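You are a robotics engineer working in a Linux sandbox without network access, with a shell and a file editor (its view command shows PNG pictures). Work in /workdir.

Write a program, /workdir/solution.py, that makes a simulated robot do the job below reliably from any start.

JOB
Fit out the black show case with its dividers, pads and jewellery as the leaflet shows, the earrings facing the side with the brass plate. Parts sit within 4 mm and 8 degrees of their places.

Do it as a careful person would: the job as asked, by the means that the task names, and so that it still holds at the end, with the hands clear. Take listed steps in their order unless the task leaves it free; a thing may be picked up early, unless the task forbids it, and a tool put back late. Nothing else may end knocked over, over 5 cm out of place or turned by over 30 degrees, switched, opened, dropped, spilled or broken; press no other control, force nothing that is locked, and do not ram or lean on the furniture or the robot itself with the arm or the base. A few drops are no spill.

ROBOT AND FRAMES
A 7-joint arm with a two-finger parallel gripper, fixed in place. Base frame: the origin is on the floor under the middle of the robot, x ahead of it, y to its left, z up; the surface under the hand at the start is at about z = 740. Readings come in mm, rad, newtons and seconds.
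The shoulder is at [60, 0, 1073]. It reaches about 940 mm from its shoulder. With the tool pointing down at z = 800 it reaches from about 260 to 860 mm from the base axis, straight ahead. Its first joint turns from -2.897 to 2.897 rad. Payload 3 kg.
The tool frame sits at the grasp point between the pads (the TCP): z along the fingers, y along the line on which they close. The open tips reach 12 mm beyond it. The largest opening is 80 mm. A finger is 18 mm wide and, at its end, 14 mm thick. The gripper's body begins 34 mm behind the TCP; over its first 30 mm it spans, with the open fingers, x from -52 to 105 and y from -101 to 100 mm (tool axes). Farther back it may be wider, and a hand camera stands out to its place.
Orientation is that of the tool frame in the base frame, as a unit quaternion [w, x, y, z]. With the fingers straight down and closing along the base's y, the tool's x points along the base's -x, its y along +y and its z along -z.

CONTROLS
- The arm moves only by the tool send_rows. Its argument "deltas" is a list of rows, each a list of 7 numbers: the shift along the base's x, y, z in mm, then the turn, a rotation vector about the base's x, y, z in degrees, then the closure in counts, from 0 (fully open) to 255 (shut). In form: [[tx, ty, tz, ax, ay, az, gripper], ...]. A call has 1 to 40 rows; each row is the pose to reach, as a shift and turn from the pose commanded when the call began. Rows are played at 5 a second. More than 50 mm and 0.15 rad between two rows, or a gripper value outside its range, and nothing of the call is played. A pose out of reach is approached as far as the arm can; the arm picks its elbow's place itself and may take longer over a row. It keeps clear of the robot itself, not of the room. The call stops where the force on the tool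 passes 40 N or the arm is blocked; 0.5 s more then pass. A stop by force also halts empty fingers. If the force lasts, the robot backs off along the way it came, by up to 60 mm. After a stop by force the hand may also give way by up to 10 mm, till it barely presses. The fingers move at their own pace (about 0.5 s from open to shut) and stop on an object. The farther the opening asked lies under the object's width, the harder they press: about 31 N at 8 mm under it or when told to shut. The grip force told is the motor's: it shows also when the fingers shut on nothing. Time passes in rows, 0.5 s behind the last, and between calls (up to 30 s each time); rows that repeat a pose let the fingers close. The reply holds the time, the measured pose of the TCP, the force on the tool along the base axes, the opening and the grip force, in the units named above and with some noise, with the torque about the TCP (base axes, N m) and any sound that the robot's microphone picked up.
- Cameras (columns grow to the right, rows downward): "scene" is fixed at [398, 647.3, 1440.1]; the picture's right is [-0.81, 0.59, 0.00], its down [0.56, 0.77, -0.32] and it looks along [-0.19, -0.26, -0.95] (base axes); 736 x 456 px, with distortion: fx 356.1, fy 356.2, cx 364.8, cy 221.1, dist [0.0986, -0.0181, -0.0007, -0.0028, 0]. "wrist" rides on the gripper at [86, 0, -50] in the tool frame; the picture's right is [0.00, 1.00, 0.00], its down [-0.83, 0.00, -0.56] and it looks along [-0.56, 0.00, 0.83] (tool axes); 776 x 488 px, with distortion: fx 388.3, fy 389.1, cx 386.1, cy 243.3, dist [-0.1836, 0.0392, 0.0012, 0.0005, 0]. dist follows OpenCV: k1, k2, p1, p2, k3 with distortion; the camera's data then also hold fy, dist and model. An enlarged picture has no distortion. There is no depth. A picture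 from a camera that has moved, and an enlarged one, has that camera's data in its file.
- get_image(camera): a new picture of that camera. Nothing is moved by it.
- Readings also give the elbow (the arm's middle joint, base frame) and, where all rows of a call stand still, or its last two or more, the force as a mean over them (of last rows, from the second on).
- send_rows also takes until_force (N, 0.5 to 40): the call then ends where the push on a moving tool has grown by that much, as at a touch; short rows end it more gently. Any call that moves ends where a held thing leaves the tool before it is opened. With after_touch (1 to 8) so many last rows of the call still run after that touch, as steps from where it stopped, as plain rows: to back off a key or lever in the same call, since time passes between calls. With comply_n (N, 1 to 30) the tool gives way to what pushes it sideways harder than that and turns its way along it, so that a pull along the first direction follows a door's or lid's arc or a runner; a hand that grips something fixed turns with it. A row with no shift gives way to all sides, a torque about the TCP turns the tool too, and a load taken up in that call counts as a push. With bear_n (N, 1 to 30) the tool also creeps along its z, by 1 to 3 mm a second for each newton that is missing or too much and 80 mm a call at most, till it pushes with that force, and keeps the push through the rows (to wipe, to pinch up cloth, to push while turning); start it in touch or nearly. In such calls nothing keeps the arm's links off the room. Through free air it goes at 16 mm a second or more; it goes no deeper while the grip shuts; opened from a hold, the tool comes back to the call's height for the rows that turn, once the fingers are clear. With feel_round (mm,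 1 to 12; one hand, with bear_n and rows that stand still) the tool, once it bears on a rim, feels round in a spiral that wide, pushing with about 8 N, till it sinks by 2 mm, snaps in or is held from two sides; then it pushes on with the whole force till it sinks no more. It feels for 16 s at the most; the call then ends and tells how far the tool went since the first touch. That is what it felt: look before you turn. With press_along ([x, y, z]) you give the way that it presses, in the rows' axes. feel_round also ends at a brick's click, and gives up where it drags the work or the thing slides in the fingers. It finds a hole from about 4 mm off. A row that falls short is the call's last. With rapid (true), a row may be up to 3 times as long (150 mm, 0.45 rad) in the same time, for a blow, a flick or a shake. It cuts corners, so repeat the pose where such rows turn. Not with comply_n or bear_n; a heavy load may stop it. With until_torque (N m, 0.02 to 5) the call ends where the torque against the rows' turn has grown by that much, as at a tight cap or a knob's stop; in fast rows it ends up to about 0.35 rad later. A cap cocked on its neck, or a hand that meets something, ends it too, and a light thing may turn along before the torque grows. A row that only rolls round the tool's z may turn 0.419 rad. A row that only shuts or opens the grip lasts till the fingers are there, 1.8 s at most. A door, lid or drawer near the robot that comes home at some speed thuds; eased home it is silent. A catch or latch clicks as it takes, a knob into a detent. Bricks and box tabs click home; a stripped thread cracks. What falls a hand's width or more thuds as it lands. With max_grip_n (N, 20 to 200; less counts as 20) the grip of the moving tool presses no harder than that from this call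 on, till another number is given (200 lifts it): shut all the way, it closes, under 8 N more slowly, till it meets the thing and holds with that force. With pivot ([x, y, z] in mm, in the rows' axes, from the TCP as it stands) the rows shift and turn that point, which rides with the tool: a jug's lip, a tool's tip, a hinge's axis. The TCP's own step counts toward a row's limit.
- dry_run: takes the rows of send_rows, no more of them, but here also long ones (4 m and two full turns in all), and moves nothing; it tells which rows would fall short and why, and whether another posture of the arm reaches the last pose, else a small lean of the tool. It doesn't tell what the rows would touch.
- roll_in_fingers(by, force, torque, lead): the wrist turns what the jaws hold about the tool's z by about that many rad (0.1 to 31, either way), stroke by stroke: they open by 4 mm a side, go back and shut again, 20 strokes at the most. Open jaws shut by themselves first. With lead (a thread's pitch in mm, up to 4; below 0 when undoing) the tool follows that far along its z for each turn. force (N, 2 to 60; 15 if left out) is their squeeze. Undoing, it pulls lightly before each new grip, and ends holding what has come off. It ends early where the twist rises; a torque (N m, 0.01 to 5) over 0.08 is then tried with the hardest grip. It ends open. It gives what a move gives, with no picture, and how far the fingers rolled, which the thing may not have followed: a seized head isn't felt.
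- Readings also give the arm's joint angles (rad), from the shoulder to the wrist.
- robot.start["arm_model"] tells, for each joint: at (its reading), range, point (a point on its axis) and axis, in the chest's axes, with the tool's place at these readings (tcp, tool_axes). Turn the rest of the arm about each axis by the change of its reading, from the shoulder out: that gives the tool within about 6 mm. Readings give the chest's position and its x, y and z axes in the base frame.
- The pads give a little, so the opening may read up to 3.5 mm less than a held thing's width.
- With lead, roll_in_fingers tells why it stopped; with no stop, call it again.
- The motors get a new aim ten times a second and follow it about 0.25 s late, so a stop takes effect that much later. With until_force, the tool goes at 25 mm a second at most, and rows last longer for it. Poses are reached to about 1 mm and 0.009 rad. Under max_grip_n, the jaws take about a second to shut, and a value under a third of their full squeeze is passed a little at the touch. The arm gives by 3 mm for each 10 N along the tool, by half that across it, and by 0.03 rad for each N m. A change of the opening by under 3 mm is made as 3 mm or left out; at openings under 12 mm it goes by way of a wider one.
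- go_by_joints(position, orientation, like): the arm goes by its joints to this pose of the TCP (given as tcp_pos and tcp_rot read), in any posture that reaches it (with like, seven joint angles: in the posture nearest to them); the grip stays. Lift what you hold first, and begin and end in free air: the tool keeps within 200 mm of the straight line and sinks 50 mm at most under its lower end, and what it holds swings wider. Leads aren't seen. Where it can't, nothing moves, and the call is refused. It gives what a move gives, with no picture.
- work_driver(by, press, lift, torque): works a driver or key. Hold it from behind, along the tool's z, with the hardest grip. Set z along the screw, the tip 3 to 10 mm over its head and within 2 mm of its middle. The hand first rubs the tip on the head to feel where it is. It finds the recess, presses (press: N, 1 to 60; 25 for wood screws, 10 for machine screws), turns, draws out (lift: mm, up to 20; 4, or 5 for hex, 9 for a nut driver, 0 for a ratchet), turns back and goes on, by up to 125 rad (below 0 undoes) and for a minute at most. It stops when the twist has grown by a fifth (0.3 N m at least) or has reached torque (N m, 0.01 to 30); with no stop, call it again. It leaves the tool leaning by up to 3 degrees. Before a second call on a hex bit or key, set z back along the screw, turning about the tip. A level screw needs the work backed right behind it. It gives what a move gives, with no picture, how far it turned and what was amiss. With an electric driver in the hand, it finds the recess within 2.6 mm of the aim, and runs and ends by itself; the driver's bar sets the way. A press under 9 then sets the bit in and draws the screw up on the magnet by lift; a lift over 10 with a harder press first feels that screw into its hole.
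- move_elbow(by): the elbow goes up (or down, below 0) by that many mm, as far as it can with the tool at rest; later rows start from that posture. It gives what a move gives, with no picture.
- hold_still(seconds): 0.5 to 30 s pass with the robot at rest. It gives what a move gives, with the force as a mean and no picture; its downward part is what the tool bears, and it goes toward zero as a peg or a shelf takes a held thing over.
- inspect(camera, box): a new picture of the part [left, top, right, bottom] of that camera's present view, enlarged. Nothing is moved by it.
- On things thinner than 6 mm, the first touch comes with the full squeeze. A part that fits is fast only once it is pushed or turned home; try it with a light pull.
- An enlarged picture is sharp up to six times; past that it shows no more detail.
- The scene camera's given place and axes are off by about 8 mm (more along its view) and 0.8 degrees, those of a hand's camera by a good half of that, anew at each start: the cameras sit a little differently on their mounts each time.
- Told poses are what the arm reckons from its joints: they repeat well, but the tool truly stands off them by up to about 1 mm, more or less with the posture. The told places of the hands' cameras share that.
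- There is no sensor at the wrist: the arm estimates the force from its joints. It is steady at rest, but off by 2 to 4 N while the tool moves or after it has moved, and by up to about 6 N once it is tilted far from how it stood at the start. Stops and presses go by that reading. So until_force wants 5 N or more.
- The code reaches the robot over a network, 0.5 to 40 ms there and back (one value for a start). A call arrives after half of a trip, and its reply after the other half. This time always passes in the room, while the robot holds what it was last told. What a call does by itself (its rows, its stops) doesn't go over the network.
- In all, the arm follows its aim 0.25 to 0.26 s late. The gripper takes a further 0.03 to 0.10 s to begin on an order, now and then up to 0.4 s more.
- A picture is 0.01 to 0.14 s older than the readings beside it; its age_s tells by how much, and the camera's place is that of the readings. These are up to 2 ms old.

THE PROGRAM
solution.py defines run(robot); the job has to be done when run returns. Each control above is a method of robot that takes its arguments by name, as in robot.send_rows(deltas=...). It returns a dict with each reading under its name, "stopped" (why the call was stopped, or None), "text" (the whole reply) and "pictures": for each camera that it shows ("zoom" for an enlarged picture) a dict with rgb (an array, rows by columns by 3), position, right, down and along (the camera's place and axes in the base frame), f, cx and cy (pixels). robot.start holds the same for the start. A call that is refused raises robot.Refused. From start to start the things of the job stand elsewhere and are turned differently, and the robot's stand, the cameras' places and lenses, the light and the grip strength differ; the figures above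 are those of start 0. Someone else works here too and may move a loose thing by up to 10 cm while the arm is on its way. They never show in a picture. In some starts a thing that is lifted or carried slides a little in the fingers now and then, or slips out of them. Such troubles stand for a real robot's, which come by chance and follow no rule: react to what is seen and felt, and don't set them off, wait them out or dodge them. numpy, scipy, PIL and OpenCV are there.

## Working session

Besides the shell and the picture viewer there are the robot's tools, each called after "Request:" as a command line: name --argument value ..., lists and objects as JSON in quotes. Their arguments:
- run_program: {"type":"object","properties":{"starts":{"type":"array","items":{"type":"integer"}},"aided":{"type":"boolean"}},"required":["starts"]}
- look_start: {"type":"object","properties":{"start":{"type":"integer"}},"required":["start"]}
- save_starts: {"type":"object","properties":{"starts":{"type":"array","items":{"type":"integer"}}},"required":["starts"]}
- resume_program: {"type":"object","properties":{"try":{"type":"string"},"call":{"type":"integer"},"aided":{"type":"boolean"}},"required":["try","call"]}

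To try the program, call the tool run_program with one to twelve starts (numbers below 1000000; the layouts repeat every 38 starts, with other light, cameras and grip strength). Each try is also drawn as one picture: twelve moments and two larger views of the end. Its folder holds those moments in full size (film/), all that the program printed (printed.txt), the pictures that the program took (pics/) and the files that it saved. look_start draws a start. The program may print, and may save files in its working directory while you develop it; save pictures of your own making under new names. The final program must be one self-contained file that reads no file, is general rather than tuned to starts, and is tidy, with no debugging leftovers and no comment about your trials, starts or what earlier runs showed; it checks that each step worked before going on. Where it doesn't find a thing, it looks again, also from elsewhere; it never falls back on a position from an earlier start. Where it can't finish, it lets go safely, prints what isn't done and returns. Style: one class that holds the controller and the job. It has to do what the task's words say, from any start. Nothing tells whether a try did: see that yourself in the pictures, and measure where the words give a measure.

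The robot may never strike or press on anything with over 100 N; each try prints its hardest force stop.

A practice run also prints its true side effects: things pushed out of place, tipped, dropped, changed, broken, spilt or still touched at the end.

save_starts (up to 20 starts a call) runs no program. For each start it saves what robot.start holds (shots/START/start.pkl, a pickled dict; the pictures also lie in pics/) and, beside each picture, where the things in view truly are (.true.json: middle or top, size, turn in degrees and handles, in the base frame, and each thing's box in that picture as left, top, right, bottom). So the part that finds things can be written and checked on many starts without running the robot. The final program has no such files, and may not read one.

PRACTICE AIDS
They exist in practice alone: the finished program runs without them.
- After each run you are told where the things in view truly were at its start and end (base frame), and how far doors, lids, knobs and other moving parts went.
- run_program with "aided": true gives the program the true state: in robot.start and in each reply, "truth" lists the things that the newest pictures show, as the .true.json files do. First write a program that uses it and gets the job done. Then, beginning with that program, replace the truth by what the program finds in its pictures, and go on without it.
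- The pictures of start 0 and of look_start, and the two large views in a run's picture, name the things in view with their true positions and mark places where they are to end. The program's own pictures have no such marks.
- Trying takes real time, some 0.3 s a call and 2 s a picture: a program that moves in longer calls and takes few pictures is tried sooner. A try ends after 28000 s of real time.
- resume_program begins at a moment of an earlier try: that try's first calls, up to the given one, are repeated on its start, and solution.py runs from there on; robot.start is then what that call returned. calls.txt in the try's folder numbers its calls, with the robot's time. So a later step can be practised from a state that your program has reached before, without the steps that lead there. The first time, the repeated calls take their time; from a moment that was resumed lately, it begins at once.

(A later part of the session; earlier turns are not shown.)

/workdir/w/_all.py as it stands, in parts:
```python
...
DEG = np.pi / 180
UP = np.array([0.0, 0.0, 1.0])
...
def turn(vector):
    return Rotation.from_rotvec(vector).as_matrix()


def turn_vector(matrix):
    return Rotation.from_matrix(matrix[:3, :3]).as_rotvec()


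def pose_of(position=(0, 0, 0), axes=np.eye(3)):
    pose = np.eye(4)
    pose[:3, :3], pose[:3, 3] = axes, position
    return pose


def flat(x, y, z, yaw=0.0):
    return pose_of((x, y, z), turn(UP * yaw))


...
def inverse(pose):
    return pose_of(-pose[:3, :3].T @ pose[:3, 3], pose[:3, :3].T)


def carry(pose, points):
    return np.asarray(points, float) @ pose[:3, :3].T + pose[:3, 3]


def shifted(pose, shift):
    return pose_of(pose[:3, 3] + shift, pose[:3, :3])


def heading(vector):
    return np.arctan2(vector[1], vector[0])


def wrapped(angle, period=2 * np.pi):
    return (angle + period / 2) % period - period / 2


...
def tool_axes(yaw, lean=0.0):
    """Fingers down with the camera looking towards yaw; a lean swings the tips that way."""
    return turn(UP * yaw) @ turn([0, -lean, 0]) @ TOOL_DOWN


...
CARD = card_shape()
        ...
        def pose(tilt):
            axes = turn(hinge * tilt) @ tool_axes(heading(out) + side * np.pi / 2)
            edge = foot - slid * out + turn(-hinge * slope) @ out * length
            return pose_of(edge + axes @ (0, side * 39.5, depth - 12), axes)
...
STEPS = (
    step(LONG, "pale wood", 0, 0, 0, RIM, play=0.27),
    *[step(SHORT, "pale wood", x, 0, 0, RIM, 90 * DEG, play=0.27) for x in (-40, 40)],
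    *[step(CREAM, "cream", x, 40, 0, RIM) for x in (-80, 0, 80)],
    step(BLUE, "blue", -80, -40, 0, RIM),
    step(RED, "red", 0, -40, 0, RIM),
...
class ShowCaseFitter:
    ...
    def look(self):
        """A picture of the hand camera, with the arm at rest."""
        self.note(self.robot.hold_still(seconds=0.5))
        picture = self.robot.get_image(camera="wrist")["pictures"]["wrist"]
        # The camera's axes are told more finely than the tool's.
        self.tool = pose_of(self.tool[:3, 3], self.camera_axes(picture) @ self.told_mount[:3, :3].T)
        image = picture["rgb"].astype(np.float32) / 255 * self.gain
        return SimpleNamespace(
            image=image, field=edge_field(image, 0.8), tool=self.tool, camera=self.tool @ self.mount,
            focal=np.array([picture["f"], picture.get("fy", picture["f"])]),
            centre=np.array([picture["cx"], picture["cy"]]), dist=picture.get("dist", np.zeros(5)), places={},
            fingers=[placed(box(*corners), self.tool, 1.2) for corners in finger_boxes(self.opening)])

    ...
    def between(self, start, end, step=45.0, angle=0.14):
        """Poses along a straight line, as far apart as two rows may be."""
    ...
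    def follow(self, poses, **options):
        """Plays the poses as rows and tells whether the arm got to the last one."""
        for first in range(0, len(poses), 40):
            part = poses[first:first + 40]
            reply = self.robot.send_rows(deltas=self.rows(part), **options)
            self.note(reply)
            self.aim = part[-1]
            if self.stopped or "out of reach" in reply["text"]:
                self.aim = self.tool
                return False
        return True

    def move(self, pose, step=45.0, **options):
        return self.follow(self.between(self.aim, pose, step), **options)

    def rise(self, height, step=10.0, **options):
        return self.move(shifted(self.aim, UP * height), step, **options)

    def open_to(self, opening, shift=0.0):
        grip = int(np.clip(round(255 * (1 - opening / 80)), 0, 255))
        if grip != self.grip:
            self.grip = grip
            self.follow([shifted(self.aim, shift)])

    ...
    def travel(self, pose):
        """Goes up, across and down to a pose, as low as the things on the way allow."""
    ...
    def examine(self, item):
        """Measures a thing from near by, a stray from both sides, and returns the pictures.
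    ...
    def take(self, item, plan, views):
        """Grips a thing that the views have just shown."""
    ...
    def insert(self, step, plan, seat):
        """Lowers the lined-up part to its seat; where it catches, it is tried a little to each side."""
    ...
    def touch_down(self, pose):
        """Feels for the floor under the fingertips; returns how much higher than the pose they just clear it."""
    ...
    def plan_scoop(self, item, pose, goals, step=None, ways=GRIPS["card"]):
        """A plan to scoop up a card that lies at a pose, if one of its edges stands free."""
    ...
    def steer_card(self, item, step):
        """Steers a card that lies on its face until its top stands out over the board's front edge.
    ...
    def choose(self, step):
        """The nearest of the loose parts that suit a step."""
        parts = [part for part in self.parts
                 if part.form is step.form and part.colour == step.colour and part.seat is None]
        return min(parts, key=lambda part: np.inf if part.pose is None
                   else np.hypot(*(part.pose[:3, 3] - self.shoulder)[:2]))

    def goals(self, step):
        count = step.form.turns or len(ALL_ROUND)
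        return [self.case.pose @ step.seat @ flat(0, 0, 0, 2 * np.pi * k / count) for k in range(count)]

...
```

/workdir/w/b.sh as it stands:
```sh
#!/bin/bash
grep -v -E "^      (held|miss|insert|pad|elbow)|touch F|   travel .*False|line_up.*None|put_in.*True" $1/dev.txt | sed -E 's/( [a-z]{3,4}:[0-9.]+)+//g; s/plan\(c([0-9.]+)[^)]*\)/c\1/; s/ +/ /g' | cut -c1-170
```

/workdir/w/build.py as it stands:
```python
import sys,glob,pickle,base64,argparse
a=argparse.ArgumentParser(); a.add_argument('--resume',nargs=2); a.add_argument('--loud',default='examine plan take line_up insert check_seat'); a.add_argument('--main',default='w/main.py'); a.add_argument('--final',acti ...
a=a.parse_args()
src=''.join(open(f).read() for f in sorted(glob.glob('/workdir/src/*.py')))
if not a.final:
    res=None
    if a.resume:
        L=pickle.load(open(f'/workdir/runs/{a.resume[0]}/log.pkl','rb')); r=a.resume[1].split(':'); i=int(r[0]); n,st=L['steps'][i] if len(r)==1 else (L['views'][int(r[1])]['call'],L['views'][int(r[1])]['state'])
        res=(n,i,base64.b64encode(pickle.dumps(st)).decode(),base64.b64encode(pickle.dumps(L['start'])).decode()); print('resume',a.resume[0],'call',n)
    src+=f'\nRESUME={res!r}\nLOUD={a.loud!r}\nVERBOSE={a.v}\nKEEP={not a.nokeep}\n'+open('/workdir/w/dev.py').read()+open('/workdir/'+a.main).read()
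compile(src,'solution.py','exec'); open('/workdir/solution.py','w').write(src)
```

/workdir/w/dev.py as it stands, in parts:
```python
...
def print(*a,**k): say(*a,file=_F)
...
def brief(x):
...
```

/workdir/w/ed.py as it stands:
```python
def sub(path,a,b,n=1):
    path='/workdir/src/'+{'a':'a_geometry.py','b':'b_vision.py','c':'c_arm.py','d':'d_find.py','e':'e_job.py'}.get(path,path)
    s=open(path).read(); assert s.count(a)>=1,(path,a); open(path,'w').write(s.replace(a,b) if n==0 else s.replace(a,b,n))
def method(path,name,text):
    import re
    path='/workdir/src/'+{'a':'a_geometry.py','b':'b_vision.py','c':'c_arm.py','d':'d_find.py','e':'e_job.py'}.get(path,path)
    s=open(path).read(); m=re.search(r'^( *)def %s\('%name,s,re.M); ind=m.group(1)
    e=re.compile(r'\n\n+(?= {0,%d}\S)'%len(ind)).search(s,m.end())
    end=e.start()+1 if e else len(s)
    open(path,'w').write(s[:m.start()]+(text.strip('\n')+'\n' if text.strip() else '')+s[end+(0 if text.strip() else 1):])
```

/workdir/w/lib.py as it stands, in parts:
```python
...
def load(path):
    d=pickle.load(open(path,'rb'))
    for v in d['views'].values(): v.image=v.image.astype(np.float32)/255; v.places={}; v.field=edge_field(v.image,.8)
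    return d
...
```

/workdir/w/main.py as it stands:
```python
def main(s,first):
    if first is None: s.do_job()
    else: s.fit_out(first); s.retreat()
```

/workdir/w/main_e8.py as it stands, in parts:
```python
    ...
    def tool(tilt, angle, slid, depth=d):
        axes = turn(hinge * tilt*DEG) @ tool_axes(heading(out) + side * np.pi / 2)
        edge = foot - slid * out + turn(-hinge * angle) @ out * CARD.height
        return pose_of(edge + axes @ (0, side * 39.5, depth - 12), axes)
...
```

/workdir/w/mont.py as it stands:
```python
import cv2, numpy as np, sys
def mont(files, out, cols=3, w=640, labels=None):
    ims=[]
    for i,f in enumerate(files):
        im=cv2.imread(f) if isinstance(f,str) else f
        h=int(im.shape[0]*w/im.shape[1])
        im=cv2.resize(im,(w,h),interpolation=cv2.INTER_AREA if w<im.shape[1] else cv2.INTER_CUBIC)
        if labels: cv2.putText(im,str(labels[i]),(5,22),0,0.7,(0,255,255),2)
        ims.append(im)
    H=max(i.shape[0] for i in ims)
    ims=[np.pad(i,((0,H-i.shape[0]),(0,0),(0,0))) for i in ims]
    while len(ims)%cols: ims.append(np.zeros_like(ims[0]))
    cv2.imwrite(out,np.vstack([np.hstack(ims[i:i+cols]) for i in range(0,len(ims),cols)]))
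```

```bash
cd /workdir; cat w/lib.py; grep -n "out of reach\|travel" runs/036_start271/dev.txt | cut -c1-220 | head -30; tail -30 runs/036_start271/dev.txt | cut -c1-200
```

```text
import pickle,sys,numpy as np
_src=''.join(open('/workdir/src/'+f).read() for f in sorted(__import__('os').listdir('/workdir/src')) if f.endswith('.py'))
exec(compile(_src,'/workdir/w/_all.py','exec'),globals())
open('/workdir/w/_all.py','w').write(_src)
sys.path.insert(0,'/workdir/w')
from mont import mont
np.set_printoptions(precision=2,suppress=True,linewidth=170)
def load(path):
    d=pickle.load(open(path,'rb'))
    for v in d['views'].values(): v.image=v.image.astype(np.float32)/255; v.places={}; v.field=edge_field(v.image,.8)
    return d
def bgr(view): return np.ascontiguousarray((view.image[...,::-1]*255).clip(0,255).astype(np.uint8))
def draw(view,items,scale=2,blockers=(),up=True,crop=None):
    im=cv2.resize(bgr(view),None,fx=scale,fy=scale,interpolation=cv2.INTER_CUBIC)
    allp=[]
    for it in items:
        form,pose=it[:2]; col=it[2] if len(it)>2 else (0,255,0)
        e=visible_edges(view,form,pose,blockers)
        if not len(e): continue
        px=(project(view,carry(inverse(view.camera)@pose,e[:,:3]))+.5)*scale-.5; allp.append(px)
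        for p in px: cv2.circle(im,(int(round(p[0]*16)),int(round(p[1]*16))),14,col,-1,cv2.LINE_AA,4)
    if crop and allp:
        a=np.vstack(allp); c=(a.min(0)+a.max(0))/2; h=max((a.max(0)-a.min(0)).max()/2+crop*scale,20)
        im=cv2.getRectSubPix(im,(int(2*h),int(2*h)),(float(c[0]),float(c[1])))
    return np.ascontiguousarray(im[::-1,::-1]) if up else im
def loadc(s):
    import glob
    p=sorted(glob.glob(f'/workdir/runs/01[01]_start{s}/data.pkl'))[-1]
    d=load(p); m,cs=pickle.load(open(p.replace('data','cal'),'rb'))
    for v in d['views'].values(): v.camera=v.tool@m
    if np.cos(heading(cs[:3,1])-heading(cs[:3,3]))<0: cs=cs@flat(0,0,0,np.pi)
    d['cal']=m; d['case']=cs
    return d
SETS=(13,17,38,41,42,44,49,54,60,62,64,70)
class FakeRobot:
    class Refused(Exception): pass
    def __init__(s): s.start=pickle.load(open('/workdir/shots/0/start.pkl','rb'))
    def dry_run(s,**k): return {'text':'every row is in reach'}
def fitter(d):
    f=ShowCaseFitter(FakeRobot()); f.mount=d['cal']; f.case.pose=d['case']; f.table_z=d['case'][2,3]-9; f.facing=heading(d['case'][:3,1]); return f
def compare(f,T):
    o=''
    for it in f.things:
        if it.pose is None: o+=' MISSING:'+it.name; continue
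        c=carry(it.pose,(0,0,it.form.height/2)); key={'long':'long','short':'short','cream':'cream','blue':'blue','red':'red '}.get(it.form.kind,it.form.kind)
        ts=[t for t in T if key in t['name'].replace('earring','') and (it.form.turns in(2,4) or it.colour in t['name'])]
        if not ts or it in f.things[:5]: continue
        t=min(ts,key=lambda t:np.linalg.norm(c-t['centre'])); e=c-t['centre']+[0,0,.7]
        dy=(heading(it.pose[:3,0])/DEG-t['yaw']); m=360/it.form.turns if it.form.turns else 1e-9; dy=(dy+m/2)%m-m/2
        dt=tilt_of(it.pose)/DEG-t['tilt']
        if np.linalg.norm(e)>1.8 or abs(dy)>1.5 or abs(dt)>2.5: o+=' [%s %s y%.1f t%.0f/%d]'%(it.name,e.round(1),dy,tilt_of(it.pose)/DEG,t['tilt'])
    return o
def ortho(view,frame,half,step):
    u,v=np.meshgrid(*[np.arange(-h,h+step/2,step) for h in half])
    c=sample(view.image,project(view,carry(inverse(view.camera)@frame,np.stack([u,v,0*u],-1))),cv2.INTER_CUBIC)
    return np.ascontiguousarray((c[::-1,:,::-1]*255).clip(0,255).astype(np.uint8))
def grid(im,half,step,every=10):
    for t in range(-int(half[0])//every*every,int(half[0])+1,every):
        x=int((t+half[0])/step); cv2.line(im,(x,0),(x,8 if t%50 else 20),(0,255,255)); cv2.line(im,(x,im.shape[0]-(8 if t%50 else 20)),(x,im.shape[0]),(0,255,255))
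    for t in range(-int(half[1])//every*every,int(half[1])+1,every):
        y=int((half[1]-t)/step); cv2.line(im,(0,y),(8 if t%50 else 20,y),(0,255,255)); cv2.line(im,(im.shape[1]-(8 if t%50 else 20),y),(im.shape[1],y),(0,255,255))
    return im
FORMS={f.kind:f for f in (CASE,LONG,SHORT,CREAM,BLUE,RED,RING,BANGLE,CARD,DIVIDER_HOLDER,CARD_HOLDER,BOARD,LEAFLET)}
class Log:
    def __init__(s,run):
        s.d=pickle.load(open(f'/workdir/runs/{run}/log.pkl','rb')); s.c={}
        s.gain=s.d['views'][-1]['state'].get('gain')
        if s.gain is None:
            s.gain=np.ones(3,np.float32); b=[v for v,k,p,su in s.d['fits'] if k=='board']
            if b:
                f=s.fitter(b[0][-1]+1); vs=[s.view(n) for n in b[0]]
                for v in vs: v.camera=v.tool@f.mount
                for it in f.things[1:]: it.pose=None
                f.balance_colours([],vs); s.gain=f.gain; s.c={}
    def view(s,n):
        if n not in s.c:
            r=s.d['views'][n]; im=cv2.imdecode(r['jpg'],1)[...,::-1].astype(np.float32)/255*s.gain
            s.c[n]=SimpleNamespace(image=im,field=edge_field(im,.8),places={},n=n,**{k:r[k] for k in ('tool','camera','focal','centre','dist','fingers')})
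        return s.c[n]
    def fits(s,n): return [(FORMS[k],p,su) for vs,k,p,su in s.d['fits'] if vs[-1]==n]
    def fitter(s,n):
        f=ShowCaseFitter(FakeRobot()); d=s.d['views'][n]['state']
        f.mount,f.told_mount,f.aim,f.grip,f.table_z,f.middle,f.facing,f.hold,f.holder_home=[d[k] for k in 'mount told aim grip table_z middle facing hold home'.split()]
        for x,(p,q) in zip(f.things,d['poses']): x.pose,x.seat=p,q
        for x,(p,q) in zip(f.things,d.get('astray',[])): x.astray,x.last=p,q
        f.held=None if d['held'] is None else f.things[d['held']]; f.tool=s.d['views'][n]['tool']; f.dev=lambda *a:None; f.gripped=d.get('gripped')
        return f
    def show(s,n,scale=1,crop=None,kinds=None):
        cols=[(0,255,0),(0,0,255),(255,255,0),(255,0,255)]
        F=[f for f in s.fits(n) if kinds is None or f[0].kind in kinds]
        return draw(s.view(n),[(f,p,cols[i%4]) for i,(f,p,su) in enumerate(F)],scale,crop=crop)
31:   travel P(466.2 396.1 837.5 y-134.20 t180.0) -> False   v21
196:   travel P(475.6 462.9 882.5 y-44.16 t180.0) -> False   v98
228:   travel P(533.2 407.6 882.5 y-44.20 t180.0) -> False   v114
243:out of reach, approached as far as the
  STRAY teal card found [552.89 374.44 784.32] tilt 93 board [117.  95.  44.] truth ([552.0, 374.0, 781.0], -55.0, 92, [772.0, 791.0])
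   take teal card plan(c3.0 lean 24/12 yaw 34/46 open 22) -> False  open 22.1 v165
   relocate teal card plan(c3.0 lean 24/12 yaw 34/46 open 22) -> False   v165
   topple teal card -> True   v165
  STRAY teal card found [552.76 374.56 784.16] tilt 93 board [117.  95.  44.] truth ([552.0, 374.0, 781.0], -55.0, 92, [772.0, 791.0])
   take teal card plan(c3.0 lean 24/12 yaw 34/46 open 22) -> False  open 22.1 v167
   relocate teal card plan(c3.0 lean 24/12 yaw 34/46 open 22) -> False   v167
   topple teal card -> True   v167
   fit_part card/teal -> False card:0.81 card:0.81 card:0.44 card:0.81 card:0.81 card:0.44  v167
FAILED card teal
== step 15 card/pink call 1009 t 1693 real 1634
   take pink card plan(c0.4 lean 0/0 yaw 136/136 open 22) -> False card:0.83 open 22.1 v169
   take pink card plan(c0.4 lean 0/0 yaw 136/136 open 22) -> False card:0.87 open 22.1 v171
   take pink card plan(c0.4 lean 0/0 yaw 136/136 open 22) -> False card:0.85 open 22.1 v173
   take pink card plan(c0.4 lean 0/0 yaw 136/136 open 22) -> False card:0.82 open 22.1 v175
   take pink card plan(c0.4 lean 0/0 yaw 135/136 open 22) -> False card:0.86 open 22.1 v177
   take pink card plan(c0.4 lean 0/0 yaw 135/136 open 22) -> False card:0.86 open 22.1 v179
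   take pink card plan(c0.4 lean 0/0 yaw 136/136 open 22) -> False card:0.87 open 22.1 v181
   take pink card plan(c0.4 lean 0/0 yaw 135/136 open 22) -> False card:0.86 open 22.1 v183
   take pink card plan(c0.4 lean 0/0 yaw 135/136 open 22) -> False card:0.86 open 22.1 v185
   take pink card plan(c0.4 lean 0/0 yaw 135/136 open 22) -> False card:0.85 open 22.1 v187
   take pink card plan(c0.4 lean 0/0 yaw 136/136 open 22) -> False card:0.85 open 22.1 v189
   take pink card plan(c0.4 lean 0/0 yaw 135/136 open 22) -> False card:0.85 open 22.1 v191
   take pink card plan(c0.4 lean 0/0 yaw 135/136 open 22) -> False card:0.86 open 22.1 v193
   take pink card plan(c0.4 lean 0/0 yaw 135/136 open 22) -> False card:0.86 open 22.1 v195
   take pink card plan(c0.6 lean 11/0 yaw 136/136 open 22) -> False card:0.72 open 22.1 v197
   take pink card plan(c0.6 lean 28/0 yaw 130/136 open 22) -> False  open 22.1 v199
   fit_part card/pink -> False card:0.86 card:0.97 card:0.86 card:0.91 card:0.72 card:0.50  v199
FAILED card pink
end t 1935 real 1774
```

```bash
cd /workdir; sed -n 235,262p runs/036_start271/dev.txt | cut -c1-420; ls runs/036_start271; grep -n "" runs/036_start271/calls.txt | sed -n 1005,1035p | cut -c1-200
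```

```text
tcp_pos: [528.6, 378.1, 829.3]
tcp_rot: [0.139, 0.352, 0.86, 0.343]
force: [-3.4, 1.1, 0.2]
torque: [-0.11, -0.15, -0.04]
grip_width: 79.0
gripper_force: 0.1
joint angles: [0.325, 0.646, 0.349, 2.356, 0.044, -0.571, 1.258]
elbow: [290.2, 106.8, 1278.9]
out of reach, approached as far as the
   take teal card plan(c9.1 lean 24/0 yaw -44/-44 open 22) -> False  open 22.1 v119
      elbow -70
      elbow -51.3 P(545.2 371.6 896.8 y-134.50 t174.6) P(537.1 365.7 881.9 y-134.46 t175.5)
  STRAY teal card found [550.66 373.24 785.89] tilt 97 board [116.  92.  45.] truth ([552.0, 374.0, 781.0], -55.0, 92, [772.0, 791.0])
   take teal card plan(c3.0 lean 24/12 yaw 34/46 open 22) -> False  open 22.1 v121
   relocate teal card plan(c3.0 lean 24/12 yaw 34/46 open 22) -> False   v121
   topple teal card -> True   v121
      elbow -98.1
      elbow -46 P(551.9 377.9 898.9 y-9.49 t174.7) P(544.6 371.9 884.2 y-9.39 t175.5)
  STRAY teal card found [552.92 374.44 784.  ] tilt 93 board [117.  95.  43.] truth ([552.0, 374.0, 781.0], -55.0, 92, [772.0, 791.0])
   steer_card teal card card/teal -> True   v123
   refit teal card 7 -> False card:0.17 card:0.05 card:0.08  v125
      elbow -105
      elbow -59.5 P(554.0 378.7 896.3 y-11.11 t174.8) P(546.8 372.8 882.2 y-10.84 t175.5)
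  STRAY teal card found [553.09 374.37 784.14] tilt 93 board [117.  95.  44.] truth ([552.0, 374.0, 781.0], -55.0, 92, [772.0, 791.0])
   steer_card teal card card/teal -> True   v130
   refit teal card 7 -> False card:0.10 card:0.02 card:0.11  v132
      elbow -122
      elbow -53.9 P(554.3 379.0 896.7 y-11.00 t174.7) P(546.7 372.9 882.0 y-10.72 t175.5)
calls.txt
dev.txt
film
film.png
log.pkl
pics
printed.txt
solution.py
1005:1005 1689.4 s send_rows
1006:1006 1690.1 s send_rows
1007:1007 1690.8 s send_rows
1008:1008 1691.7 s send_rows
1009:1009 1693.2 s send_rows
1010:1010 1693.2 s dry_run
1011:1011 1695.5 s send_rows
1012:1012 1696.5 s hold_still
1013:1013 1696.5 s get_image
1014:1014 1696.8 s dry_run
1015:1015 1700.3 s send_rows
1016:1016 1701.3 s hold_still
1017:1017 1701.3 s get_image
1018:1018 1703.8 s send_rows
1019:1019 1704.8 s send_rows
1020:1020 1705.9 s send_rows
1021:1021 1707.4 s send_rows
1022:1022 1707.4 s dry_run
1023:1023 1710.9 s send_rows
1024:1024 1712.0 s hold_still
1025:1025 1712.0 s get_image
1026:1026 1712.2 s dry_run
1027:1027 1715.7 s send_rows
1028:1028 1716.7 s hold_still
1029:1029 1716.8 s get_image
1030:1030 1719.3 s send_rows
1031:1031 1720.2 s send_rows
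1032:1032 1721.1 s send_rows
1033:1033 1722.6 s send_rows
1034:1034 1722.6 s dry_run
1035:1035 1726.2 s send_rows
```

```bash
cd /workdir; cat w/main_e7.py; echo ------; cat w/main_e8.py; ls runs | tail -30 | tr '\n' ' '
```

```text
def tr(s,key):
    s.look(); ts=[t for t in s.robot.truth if key in t['name']]
    return ts[0] if ts else None
def fmt(s,t): return None if t is None else (carry(inverse(s.board.pose),t['centre']).round(1),round(t['yaw']-heading(s.board.pose[:3,0])/DEG),t['tilt'],t['foot_top_z'])
def lay(s,place,tilt):
    item=s.held; p=place@pose_of((0,0,1.0),turn([tilt,0,0]))@inverse(s.hold)
    s.travel(shifted(p,20*UP)); s.move(p,3,until_force=6); s.held=None; s.open_to(78); s.robot.hold_still(seconds=1); s.rise(50); item.pose=None; item.astray=True; item.last=place[:3,3]
def main(s,first):
    B=s.board.pose; step=STEPS[15]; key='pink'; place=B@flat(-230,-20,9,np.pi)
    item=s.choose(step); v=s.examine(item); plan=s.plan(item,[place]); s.take(item,plan,v); s.rise(14,3); lay(s,place,-25*DEG)
    v=s.examine(item); print(brief(item.pose),fmt(s,tr(s,key)))
    s.bring_to_ledge(item,v,step); v=s.examine(item); print(brief(item.pose),fmt(s,tr(s,key)))
    plan=s.plan_scoop(item,item.pose,step); LOGN=s.robot.pic; print('mark',s.robot.pic-1,s.robot.n)
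    s.open_to(79); h=s.touch_down(plan.path[0]); print('h',h)
    path=[shifted(p,h*UP) for p in plan.path]
    s.follow(path[:1]*2)
    for i in range(0,len(path),2):
        s.follow(path[i:i+2]); t=tr(s,'pink'); print(i,fmt(s,t),t and carry(inverse(s.tool),t['centre']),'lag',(inverse(s.tool)@s.aim)[:3,3],s.force,'v',s.robot.pic-1)
    down = -np.sign(s.aim[2, 1]) * s.aim[:3, 1]
    for opening in range(70, 0, -9):
        s.open_to(opening if opening > 12 else 0, 4.5 * down); t=tr(s,'pink'); print(opening,s.opening,fmt(s,t),t and carry(inverse(s.tool),t['centre']))
------
def tr(s,key):
    s.look(); ts=[t for t in s.robot.truth if key in t['name']]
    return ts[0] if ts else None
def fmt(s,t): return None if t is None else (carry(inverse(s.board.pose),t['centre']).round(1),round(t['yaw']-heading(s.board.pose[:3,0])/DEG),t['tilt'],t['foot_top_z'])
def lay(s,place,tilt):
    item=s.held; p=place@pose_of((0,0,1.0),turn([tilt,0,0]))@inverse(s.hold)
    s.travel(shifted(p,20*UP)); s.move(p,3,until_force=6); s.held=None; s.open_to(78); s.robot.hold_still(seconds=1); s.rise(50); item.pose=None; item.astray=True; item.last=place[:3,3]
def scoop2(s,item,side,d,off,push):
    card=item.pose; out = unit(card[:3, 2] * (1, 1, 0)); a0=np.arcsin(card[2,2])
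    hinge, foot = np.cross(UP, out), carry(card, (off, 0, 0)) - UP
    def tool(tilt, angle, slid, depth=d):
        axes = turn(hinge * tilt*DEG) @ tool_axes(heading(out) + side * np.pi / 2)
        edge = foot - slid * out + turn(-hinge * angle) @ out * CARD.height
        return pose_of(edge + axes @ (0, side * 39.5, depth - 12), axes)
    angles = np.r_[np.linspace(a0, a0+0.07, 5), np.linspace(a0+0.07, a0+0.3, 6)[1:], np.linspace(a0+0.3, SCOOPED, 10)[1:]]
    keys=[(a0, slid) for slid in (-9, -4, -1, 2)] + [(a, 4 + push * min((a-a0) / 0.3, 1)) for a in angles]+[(SCOOPED, 4+push, depth) for depth in (7.5, 10.5)]
    F=finger_points(79)
    ts=np.array([next((t for t in np.arange(np.interp(k[0],(0.5, SCOOPED),(50,24)),20,-1.5) if s.room([tool(t,*k)],F,[item])>-.3 and s.room([tool(t,*k)],HAND_BODY,[item])>2.5),0) for k in keys])
    ts=(ts+4*np.abs(np.subtract.outer(*[np.arange(len(ts))]*2))).min(1); print('tilts',ts.round())
    return [tool(t,*k) for t,k in zip(ts,keys)]
def main(s,first):
    B=s.board.pose; step=STEPS[15]; key='pink'; place=B@flat(-230,-20,9,np.pi); within=laid_flat(CARD)[1]
    item=s.choose(step); v=s.examine(item); plan=s.plan(item,[place]); s.take(item,plan,v); s.rise(14,3); lay(s,place,-25*DEG)
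    s.examine(s.divider_holder); H=alike(DIVIDER_HOLDER,s.divider_holder.pose,B); print('gap',carry(inverse(H),carry(s.case.pose,(0,-88.85,0))))
    a=np.arcsin(12/40)
    V={'front':(H@flat(0,0,12,np.pi)@flat(0,47-16,0)@within,47,7,0,14),
       'corner2':(H@flat(-55-40*np.cos(a),-46,0,-np.pi/2)@pose_of((0,0,1),turn([a-np.pi/2,0,0])),36,6,17,14)}
    V['corner3']=(H@flat(55+40*np.cos(a),-46,0,np.pi/2)@pose_of((0,0,1),turn([a-np.pi/2,0,0])),36,6,-17,4)
    for name,(goal,t0,d,off,push) in V.items():
        item.astray=True; v=s.examine(item); plan=s.plan(item,[goal],ways=GRIPS['earrings'])
        if plan is None: print(name,'no plan'); continue
        s.relocate(item,plan,v) or s.relocate(item,plan,s.examine(item)) or s.relocate(item,plan,s.examine(item)); v=s.examine(item); print('==',name,brief(goal),brief(item.pose),fmt(s,tr(s,key)))
        ps=[scoop2(s,item,side,d,off,push) for side in (1,-1)]
        for p in ps: print('  room',s.room(p,finger_points(79),[item]),s.room(p,HAND_BODY,[item]),s.reaches(shifted(p[0],25*UP),*p[::3]))
        ps=[p for p in ps if s.room(p,finger_points(79),[item])>-1.5 and s.room(p,HAND_BODY,[item])>.5 and s.reaches(shifted(p[0],25*UP),*p[::3])]
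        if not ps: continue
        path=min(ps,key=lambda p:s.strain(p[-1]))
        s.open_to(79); h=s.touch_down(path[0]); print('h',h)
        path=[shifted(p,h*UP) for p in path]; s.follow(path[:1]*2)
        for i in range(0,len(path),4):
            s.follow(path[i:i+4]); t=tr(s,'pink'); print(i,fmt(s,t),t and carry(inverse(s.tool),t['centre']))
        down = -np.sign(s.aim[2, 1]) * s.aim[:3, 1]
        for opening in range(70, 0, -9): s.open_to(opening if opening > 12 else 0, 4.5 * down)
        t=tr(s,'pink'); print('shut',s.opening,fmt(s,t),t and carry(inverse(s.tool),t['centre']))
        if s.opening>.5:
            s.held=item; s.hold=inverse(min(GRIPS['card'][::11],key=lambda g:(s.tool@inverse(g.pose))[2,1]).pose); s.rise(60); s.move(pose_of(s.aim[:3,3],tool_axes(heading(-s.aim[:3,0])))); lay(s,place,-25*DEG)
        else: s.rise(50)
        s.retreat()
022_start265 023_start250 024_start266 024_start270 024_start274 024_start278 024_start282 024_start286 024_start290 024_start294 025_start267 025_start271 025_start275 025_start279 026_start251 027_start251 028_start251 029_start251 030_start251 031_start251 032_start251 033_start251 034_start251 035_start251 036_start254 036_start257 036_start267 036_start271 036_start274 036_start279 
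```

```bash
cd /workdir; for r in 257 254 271; do echo "#### $r"; sed -n '/== step 13/,$p' runs/036_start$r/dev.txt | grep -E "STRAY|take |DROP|steer_card|lean_on|topple|touch |== step|check_seat" | sed -E 's/( [a-z]{3,4}:[0-9.]+)+//g; s/ +/ /g' | cut -c1-175 | head -42; done
```

```text
#### 257
== step 13 card/black call 442 t 633 real 655
 take black card plan(c0.4 lean 0/0 yaw 136/136 open 22) -> True open 1.0 v92
DROP black card row 2 at [669.8 404.2 874.5] call 455
 STRAY black card found [712.05 364.86 785.42] tilt 7 board [189. 112. 45.] truth ([711.0, 364.0, 785.0], -44.0, 6, [753.0, 817.0])
 take black card plan(c0.4 lean 0/0 yaw 136/136 open 22) -> True open 1.0 v98
 ! call 502 stopped in row 19: touch F [-2.2, 2.2, 0.7] open 1.0 at [571.0, 492.0, 830.1] 
 check_seat black card card/black -> True v104
== step 14 card/teal call 508 t 751 real 783
 take teal card plan(c0.8 lean 0/0 yaw 136/136 open 22) -> True open 1.0 v106
DROP teal card row 2 at [729.3 346.1 874.9] call 520
 STRAY teal card found [775.64 303.58 785.61] tilt 6 board [277. 112. 45.] truth ([775.0, 302.0, 785.0], -44.0, 6, [753.0, 817.0])
 take teal card plan(c0.7 lean 0/0 yaw 136/136 open 22) -> True open 1.0 v112
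 check_seat teal card card/teal -> True v117
== step 15 card/pink call 569 t 849 real 880
 take pink card plan(c5.2 lean 16/16 yaw 136/136 open 22) -> True open 1.0 v119
DROP pink card row 5 at [790.1 293.3 916.9] call 581
 STRAY pink card found [777.8 258.33 759.87] tilt 106 board [310. 81. 20.] truth ([778.0, 258.0, 758.0], -43.0, 106, [746.0, 769.0])
 ! call 609 stopped in row 19: touch F [-1.1, 1.1, -0.3] open 75.8 at [778.6, 258.2, 775.4] 
 touch -0.422
 steer_card pink card card/pink -> True v124
 STRAY pink card found [766.5 244.08 753.76] tilt 90 board [312. 63. 13.] truth ([767.0, 244.0, 752.0], -43.0, 90, [749.0, 754.0])
 ! call 648 stopped in row 19: touch F [-2.5, 4.6, 0.2] open 61.8 at [753.7, 230.8, 761.5] 
 touch -0.316
 steer_card pink card card/pink -> True v131
 STRAY pink card found [628.45 74.88 754.11] tilt 90 board [ 329. -155. 14.] truth ([628.0, 75.0, 752.0], -41.0, 90, [749.0, 754.0])
 ! call 668 stopped in row 18: touch F [-3.3, 2.8, 0.0] open 78.5 at [619.1, 63.9, 783.8] 
 touch 0.774
 take pink card plan(c3.0 lean 24/0 yaw -41/-44 open 22) -> False open 22.0 v133
 STRAY pink card found [642.57 92.37 754.01] tilt 90 board [ 327. -132. 14.] truth ([643.0, 92.0, 752.0], -41.0, 90, [749.0, 754.0])
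 ! call 705 stopped in row 19: touch F [-2.2, 1.7, 0.2] open 75.8 at [642.9, 93.5, 761.5] 
 touch -0.207
 steer_card pink card card/pink -> True v135
 STRAY pink card found [629.82 73.16 754.4 ] tilt 90 board [ 332. -155. 14.] truth ([630.0, 73.0, 752.0], -39.0, 90, [749.0, 754.0])
 ! call 724 stopped in row 19: touch F [-0.8, 2.0, 0.0] open 78.8 at [620.2, 61.4, 784.7] 
 touch 0.621
 take pink card plan(c3.0 lean 24/0 yaw -39/-44 open 22) -> False open 22.0 v137
 STRAY pink card found [644.12 93.3 754.06] tilt 90 board [ 328. -130. 14.] truth ([644.0, 93.0, 752.0], -39.0, 90, [749.0, 754.0])
 steer_card pink card card/pink -> True v139
 STRAY pink card found [629.53 73.69 753.67] tilt 90 board [ 331. -155. 13.] truth ([630.0, 74.0, 752.0], -41.0, 90, [749.0, 754.0])
 ! call 779 stopped in row 19: touch F [-2.7, 1.7, 2.2] open 78.8 at [621.9, 64.2, 782.1] 
 touch 0.911
 take pink card plan(c3.0 lean 24/0 yaw -41/-44 open 22) -> True open 0.8 v141
#### 254
== step 13 card/black call 486 t 704 real 764
 take black card plan(c0.4 lean 0/0 yaw 134/134 open 22) -> True open 0.9 v102
DROP black card row 4 at [569.9 367.6 878.1] call 499
 STRAY black card found [596.88 272.98 769.18] tilt 98 board [152. 63. 29.] truth ([596.0, 273.0, 768.0], -10.0, 98, [746.0, 790.0])
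 ! call 533 stopped in row 19: touch F [0.9, -0.2, -0.6] open 76.0 at [597.2, 273.0, 791.8] 
 touch 0.423
 steer_card black card card/black -> True v107
 STRAY black card found [595.36 262.63 766.72] tilt 103 board [158. 54. 27.] truth ([595.0, 263.0, 765.0], -12.0, 103, [746.0, 783.0])
 ! call 577 stopped in row 19: touch F [2.1, -0.6, -0.8] open 76.0 at [595.4, 262.8, 791.4] 
 touch 0.0235
 steer_card black card card/black -> True v114
 STRAY black card found [594.46 258.77 766.26] tilt 103 board [160. 51. 27.] truth ([594.0, 259.0, 764.0], -10.0, 103, [746.0, 783.0])
 ! call 621 stopped in row 13: touch F [-0.1, -1.4, 0.3] open 76.0 at [594.2, 258.8, 799.8] 
 touch 8.52
 steer_card black card card/black -> True v121
 STRAY black card found [594.4 258.81 766.09] tilt 103 board [160. 51. 26.] truth ([594.0, 259.0, 764.0], -10.0, 103, [746.0, 783.0])
 ! call 635 stopped in row 19: touch F [1.5, 1.0, -2.4] open 76.0 at [594.8, 259.1, 791.7] 
 touch 0.423
 steer_card black card card/black -> True v123
 STRAY black card found [594.55 258.67 765.78] tilt 103 board [161. 51. 26.] truth ([594.0, 259.0, 764.0], -10.0, 103, [746.0, 782.0])
 ! call 679 stopped in row 19: touch F [1.1, 0.1, -0.1] open 76.0 at [594.1, 259.0, 791.3] 
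 touch -0.0765
 steer_card black card card/black -> True v130
 STRAY black card found [594.61 258.49 765.87] tilt 103 board [161. 51. 26.] truth ([594.0, 259.0, 764.0], -11.0, 103, [746.0, 782.0])
 ! call 724 stopped in row 19: touch F [1.5, -0.2, -1.8] open 76.0 at [594.9, 258.2, 791.6] 
 touch 0.223
 steer_card black card card/black -> True v137
 STRAY black card found [594.73 258.36 765.58] tilt 103 board [161. 51. 26.] truth ([594.0, 259.0, 764.0], -11.0, 103, [746.0, 782.0])
 ! call 769 stopped in row 19: touch F [2.5, -2.0, -1.5] open 76.0 at [594.7, 258.3, 791.2] 
 touch 0.123
 steer_card black card card/black -> True v144
 STRAY black card found [595.1 258.12 765.86] tilt 103 board [161. 51. 26.] truth ([594.0, 258.0, 764.0], -11.0, 103, [746.0, 782.0])
 ! call 814 stopped in row 19: touch F [0.3, -0.4, 0.9] open 76.0 at [595.2, 258.2, 791.7] 
 touch 0.323
 steer_card black card card/black -> True v151
 STRAY black card found [595.1 258.05 765.85] tilt 103 board [161. 51. 26.] truth ([594.0, 258.0, 764.0], -11.0, 103, [746.0, 782.0])
 ! call 859 stopped in row 19: touch F [1.8, -2.2, -3.5] open 76.0 at [595.5, 258.0, 791.5] 
 touch 0.123
 steer_card black card card/black -> True v158
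 STRAY black card found [595.26 257.76 765.95] tilt 103 board [162. 51. 26.] truth ([595.0, 258.0, 764.0], -11.0, 103, [746.0, 782.0])
 ! call 904 stopped in row 19: touch F [3.3, -1.6, 0.8] open 76.0 at [594.9, 257.7, 791.4] 
 touch 0.123
#### 271
== step 13 card/black call 459 t 644 real 717
 take black card plan(c0.4 lean 0/0 yaw 136/136 open 22) -> True open 1.0 v98
DROP black card row 8 at [475.1 463.1 882.6] call 472
 STRAY black card found [471.86 463.88 794.64] tilt 4 board [ -4. 103. 54.] truth ([470.0, 463.0, 794.0], -44.0, 4, [762.0, 826.0])
 check_seat black card card/black -> False v106
 take black card plan(c0.3 lean 0/0 yaw 135/136 open 22) -> True open 1.0 v107
 check_seat black card card/black -> True v112
== step 14 card/teal call 535 t 771 real 862
 take teal card plan(c0.4 lean 0/0 yaw 135/136 open 22) -> True open 1.0 v114
DROP teal card row 7 at [533.4 408.3 882.2] call 547
 STRAY teal card found [534.75 360.04 783.57] tilt 90 board [114. 72. 43.] truth ([534.0, 360.0, 781.0], -44.0, 90, [777.0, 786.0])
 ! call 575 stopped in row 19: touch F [-2.2, 2.0, 2.8] open 79.0 at [515.4, 364.1, 808.6] 
 touch 0.886
 take teal card plan(c9.1 lean 24/0 yaw -44/-44 open 22) -> False open 22.1 v119
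 STRAY teal card found [550.66 373.24 785.89] tilt 97 board [116. 92. 45.] truth ([552.0, 374.0, 781.0], -55.0, 92, [772.0, 791.0])
 take teal card plan(c3.0 lean 24/12 yaw 34/46 open 22) -> False open 22.1 v121
 topple teal card -> True v121
 STRAY teal card found [552.92 374.44 784. ] tilt 93 board [117. 95. 43.] truth ([552.0, 374.0, 781.0], -55.0, 92, [772.0, 791.0])
 steer_card teal card card/teal -> True v123
 STRAY teal card found [553.09 374.37 784.14] tilt 93 board [117. 95. 44.] truth ([552.0, 374.0, 781.0], -55.0, 92, [772.0, 791.0])
 steer_card teal card card/teal -> True v130
 STRAY teal card found [552.89 374.59 783.9 ] tilt 93 board [117. 95. 43.] truth ([552.0, 374.0, 781.0], -55.0, 92, [772.0, 791.0])
 take teal card plan(c3.0 lean 24/12 yaw 34/46 open 22) -> False open 22.1 v137
 topple teal card -> True v137
 STRAY teal card found [552.97 374.42 783.95] tilt 93 board [117. 95. 43.] truth ([552.0, 374.0, 781.0], -55.0, 92, [772.0, 791.0])
 steer_card teal card card/teal -> True v139
 STRAY teal card found [552.88 374.7 784.13] tilt 93 board [117. 95. 44.] truth ([552.0, 374.0, 781.0], -55.0, 92, [772.0, 791.0])
 take teal card plan(c3.0 lean 24/12 yaw 34/46 open 22) -> False open 22.1 v146
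 topple teal card -> True v146
 STRAY teal card found [552.74 374.71 783.75] tilt 93 board [116. 95. 43.] truth ([552.0, 374.0, 781.0], -55.0, 92, [772.0, 791.0])
 take teal card plan(c3.0 lean 24/12 yaw 34/46 open 22) -> False open 22.1 v148
 topple teal card -> True v148
 STRAY teal card found [552.68 374.64 784.24] tilt 93 board [116. 95. 44.] truth ([552.0, 374.0, 781.0], -55.0, 92, [772.0, 791.0])
 take teal card plan(c3.0 lean 24/12 yaw 34/46 open 22) -> False open 22.1 v150
 topple teal card -> True v150
 STRAY teal card found [552.81 374.62 784.24] tilt 93 board [117. 95. 44.] truth ([552.0, 374.0, 781.0], -55.0, 92, [772.0, 791.0])
 take teal card plan(c3.0 lean 24/12 yaw 34/46 open 22) -> False open 22.1 v152
 topple teal card -> True v152
 STRAY teal card found [552.82 374.71 784.14] tilt 93 board [117. 95. 44.] truth ([552.0, 374.0, 781.0], -55.0, 92, [772.0, 791.0])
 take teal card plan(c3.0 lean 24/12 yaw 34/46 open 22) -> False open 22.1 v154
 topple teal card -> True v154
 STRAY teal card found [552.76 374.65 783.97] tilt 93 board [117. 95. 43.] truth ([552.0, 374.0, 781.0], -55.0, 92, [772.0, 791.0])
```

```bash
cd /workdir; cp -r src /tmp/src_036; cat > /tmp/t.py <<'E'
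import sys; sys.path.insert(0,'/workdir/w')
from lib import *
import glob
for r in sorted(glob.glob('/workdir/runs/022_*'))[:8]+['/workdir/runs/036_start271','/workdir/runs/036_start254']:
    d=pickle.load(open(r+'/log.pkl','rb'))
    e=np.array([(v['tool']-v['state']['aim'])[:3,3] for v in d['views']]); a=np.array([np.linalg.norm(turn_vector(inverse(v['tool'])@v['state']['aim'])) for v in d['views']])
    n=np.linalg.norm(e,axis=1)
    print(r[-12:],len(n),np.percentile(n,[50,90,100]),'first',e[:15].mean(0),'last',e[-15:].mean(0),np.percentile(a,[50,90,100])*100)
E
OMP_NUM_THREADS=1 python /tmp/t.py
```

```text
022_start236 112 [0.55 0.93 1.18] first [ 0.03 -0.07 -0.07] last [-0.44 -0.46  0.  ] [0.52 0.74 1.04]
022_start250 33 [0.53 0.84 1.08] first [-0.09 -0.32 -0.12] last [ 0.05  0.04 -0.09] [0.43 0.65 0.82]
022_start251 111 [0.52 0.85 1.13] first [-0.07  0.02  0.14] last [-0.48 -0.18  0.04] [0.48 0.69 1.06]
022_start254 128 [0.46 0.79 1.27] first [-0.03 -0.3   0.01] last [-0.17 -0.02 -0.17] [0.56 0.87 1.03]
022_start256 141 [0.5  0.79 1.04] first [-0.12 -0.04 -0.06] last [-0.18  0.05  0.12] [0.43 0.79 1.09]
022_start257 123 [0.62 1.3  1.64] first [ 0.03 -0.1  -0.04] last [-0.42 -0.51  0.12] [0.4  0.68 1.03]
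022_start259 127 [0.5  0.87 1.18] first [-0.02 -0.1  -0.14] last [-0.19 -0.43  0.05] [0.51 0.86 1.18]
022_start261 119 [0.66 1.08 1.43] first [-0.   -0.35 -0.02] last [-0.46 -0.05 -0.04] [0.41 0.72 0.92]
036_start271 201 [ 0.72 18.29 18.81] first [-0.05 -0.07  0.02] last [ 5.96  5.39 16.36] [0.67 3.35 3.69]
036_start254 239 [0.55 0.97 1.48] first [ 0.09 -0.07  0.05] last [-0.41  0.41  0.12] [0.44 0.69 1.07]
```

```bash
cd /workdir; cat > /tmp/e.py <<'E'
import sys; sys.path.insert(0,'/workdir/w')
from ed import *
sub('c','''            self.aim = part[-1]
            if self.stopped or "out of reach" in reply["text"]:
                self.aim = self.tool
                return False
''','''            self.aim = self.tool if self.stopped else part[-1]
            if self.stopped or "out of reach" in reply["text"]:
                return False
''')
sub('c','''        image = picture["rgb"].astype''','''        if np.linalg.norm((self.tool - self.aim)[:3, 3]) > 2.5:
            self.aim = self.tool
        image = picture["rgb"].astype''')
E
python /tmp/e.py
cat > w/main_e9.py <<'E'
def tr(s,key):
    aim=s.aim; s.look(); s.aim=aim; ts=[t for t in s.robot.truth if key in t['name']]
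    return ts[0] if ts else None
def fmt(s,t): return None if t is None else (carry(inverse(s.board.pose),t['centre']).round(1),round(t['yaw']-heading(s.board.pose[:3,0])/DEG),t['tilt'],t['foot_top_z'])
def lay(s,place,tilt):
    item=s.held; p=place@pose_of((0,0,1.0),turn([tilt,0,0]))@inverse(s.hold)
    s.travel(shifted(p,20*UP)); s.move(p,3,until_force=6); s.held=None; s.open_to(78); s.robot.hold_still(seconds=1); s.rise(50); item.pose=None; item.astray=True; item.last=place[:3,3]
def drag(s,item,key,shift,yaw,opening,force):
    c=carry(item.pose,item.form.middle); top=carry(item.pose,item.form.edges[:,:3])[:,2].max()
    a=heading(item.pose[:3,2]); a=s.facing+wrapped(a-s.facing,np.pi)
    p=pose_of((*c[:2],top+12),tool_axes(a)); s.open_to(opening); s.travel(shifted(p,25*UP))
    s.move(shifted(p,-6*UP),1.5,until_force=5); print('down',s.tool[2,3]-p[2,3],s.force,fmt(s,tr(s,key)))
    t0=s.tool
    s.follow([s.aim]*3+s.between(s.aim,pose_of(s.aim[:3,3]+shift,turn(UP*yaw*DEG)@s.aim[:3,:3]),6,0.06),bear_n=force)
    print('drag',opening,force,'moved',(s.tool-t0)[:3,3]@s.board.pose[:3,:3],'F',s.force,s.stopped,fmt(s,tr(s,key))); s.aim=s.tool
    s.rise(40); s.look(); print('   after',fmt(s,tr(s,key)))
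def scoop(s,item,step,key,track):
    plan=s.plan_scoop(item,item.pose,s.goals(step),step)
    s.open_to(79); h=s.touch_down(plan.path[0]); print('h',h)
    path=[shifted(p,h*UP) for p in plan.path]
    s.follow(path[:1]*2)
    for i in range(0,len(path),track):
        s.follow(path[i:i+track]); t=tr(s,key); print(i,fmt(s,t),t and carry(inverse(s.tool),t['centre']),'lag',(inverse(s.tool)@s.aim)[:3,3],'v',s.robot.pic-1)
    down = -np.sign(s.aim[2, 1]) * s.aim[:3, 1]
    for opening in range(70, 0, -9):
        s.open_to(opening if opening > 12 else 0, 4.5 * down); t=tr(s,key); print(opening,s.opening,fmt(s,t),t and carry(inverse(s.tool),t['centre']))
    return plan
def main(s,first):
    B=s.board.pose; step=STEPS[15]; key='pink'; place=B@flat(290,-50,9,0); X,Y=B[:3,0],B[:3,1]
    item=s.choose(step); v=s.examine(item); plan=s.plan(item,[place]); s.take(item,plan,v); s.rise(14,3); lay(s,place,25*DEG)
    v=s.examine(item); print(brief(item.pose),fmt(s,tr(s,key)))
    drag(s,item,key,40*X,30,10,6); v=s.examine(item)
    drag(s,item,key,-40*X,-30,0,4); v=s.examine(item)
    for k in range(2):
        c=carry(inverse(B),carry(item.pose,CARD.middle)); yaw=wrapped(heading(-Y)-heading(item.pose[:3,2]))/DEG
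        drag(s,item,key,(330-c[0])*X+(-154-c[1])*Y,yaw,10,7); v=s.examine(item)
        if not s.plan_scoop(item,item.pose,s.goals(step),step): s.steer_card(item,step); v=s.examine(item)
        plan=scoop(s,item,step,key,3 if k==0 else 40)
        if s.opening>.4:
            s.held=item; s.hold=inverse(plan.grip.pose); s.rise(60); s.move(pose_of(s.aim[:3,3],tool_axes(heading(-s.aim[:3,0])))); lay(s,place,25*DEG)
        else: s.rise(50)
        item.astray=True; v=s.examine(item)
E
python w/build.py --resume 022_start251 13 --main w/main_e9.py --loud take
```

```text
resume 022_start251 call 389
```

Request:
resume_program --try "022_start251" --call 389 --aided true

```text
start 251: the program ran to its end; ended at 1124 s after 370 calls; force stops 0; side effects: none; picture: runs/037_start251/film.png
truly, at the start (base frame, mm): black show case middle [527.0, 406.0, 764.0], turned -45.0 degrees; long divider middle [429.0, 306.0, 765.0], turned -45.0 degrees; short divider middle [404.0, 282.0, 765.0], turned -45.0 degrees; short divider middle [379.0, 257.0, 765.0], turned -45.0 degrees; cream slotted pad middle [445.0, 596.0, 758.0], turned -41.0 degrees; pink earring card middle [818.0, 180.0, 785.0], turned -45.0 degrees; cream slotted pad middle [340.0, 656.0, 758.0], turned -45.0 degrees; black earring card middle [698.0, 300.0, 785.0], turned -45.0 degrees; cream slotted pad middle [346.0, 480.0, 758.0], turned 135.0 degrees; teal earring card middle [758.0, 240.0, 785.0], turned -45.0 degrees; blue finger pad middle [283.0, 560.0, 770.0], turned -73.0 degrees; gold band ring middle [225.0, 452.0, 753.0], turned 173.0 degrees; narrow gold bangle middle [145.0, 547.0, 755.0], turned -171.0 degrees; blue finger pad middle [623.0, 218.0,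 770.0], turned -45.0 degrees; silver band ring middle [736.0, 168.0, 753.0], turned 96.0 degrees; narrow silver bangle middle [509.0, 87.0, 754.0], turned -101.0 degrees
truly, at the end (base frame, mm): black show case middle [527.0, 406.0, 764.0], turned -45.0 degrees; long divider middle [527.0, 406.0, 766.0], turned -45.0 degrees; short divider middle [555.0, 378.0, 766.0], turned -135.0 degrees; short divider middle [499.0, 434.0, 766.0], turned -135.0 degrees; cream slotted pad middle [555.0, 435.0, 764.0], turned -45.0 degrees; pink earring card middle [633.0, 102.0, 752.0], turned -45.0 degrees; cream slotted pad middle [612.0, 378.0, 764.0], turned 135.0 degrees; black earring card middle [698.0, 300.0, 785.0], turned -45.0 degrees; cream slotted pad middle [498.0, 491.0, 764.0], turned 135.0 degrees; teal earring card middle [758.0, 241.0, 785.0], turned -45.0 degrees; blue finger pad middle [442.0, 434.0, 776.0], turned -45.0 degrees; gold band ring middle [443.0, 434.0, 764.0], turned 157.0 degrees; narrow gold bangle middle [498.0, 378.0, 778.0], turned 159.0 degrees; blue finger pad middle [555.0, 321.0, 776.0], turned -45.0 degrees; silver band ring middle [556.0, 322.0, 764.0], turned 96.0 degrees; narrow silver bangle middle [498.0, 377.0, 766.0], turned -88.0 degrees
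seated 13 real 544
```

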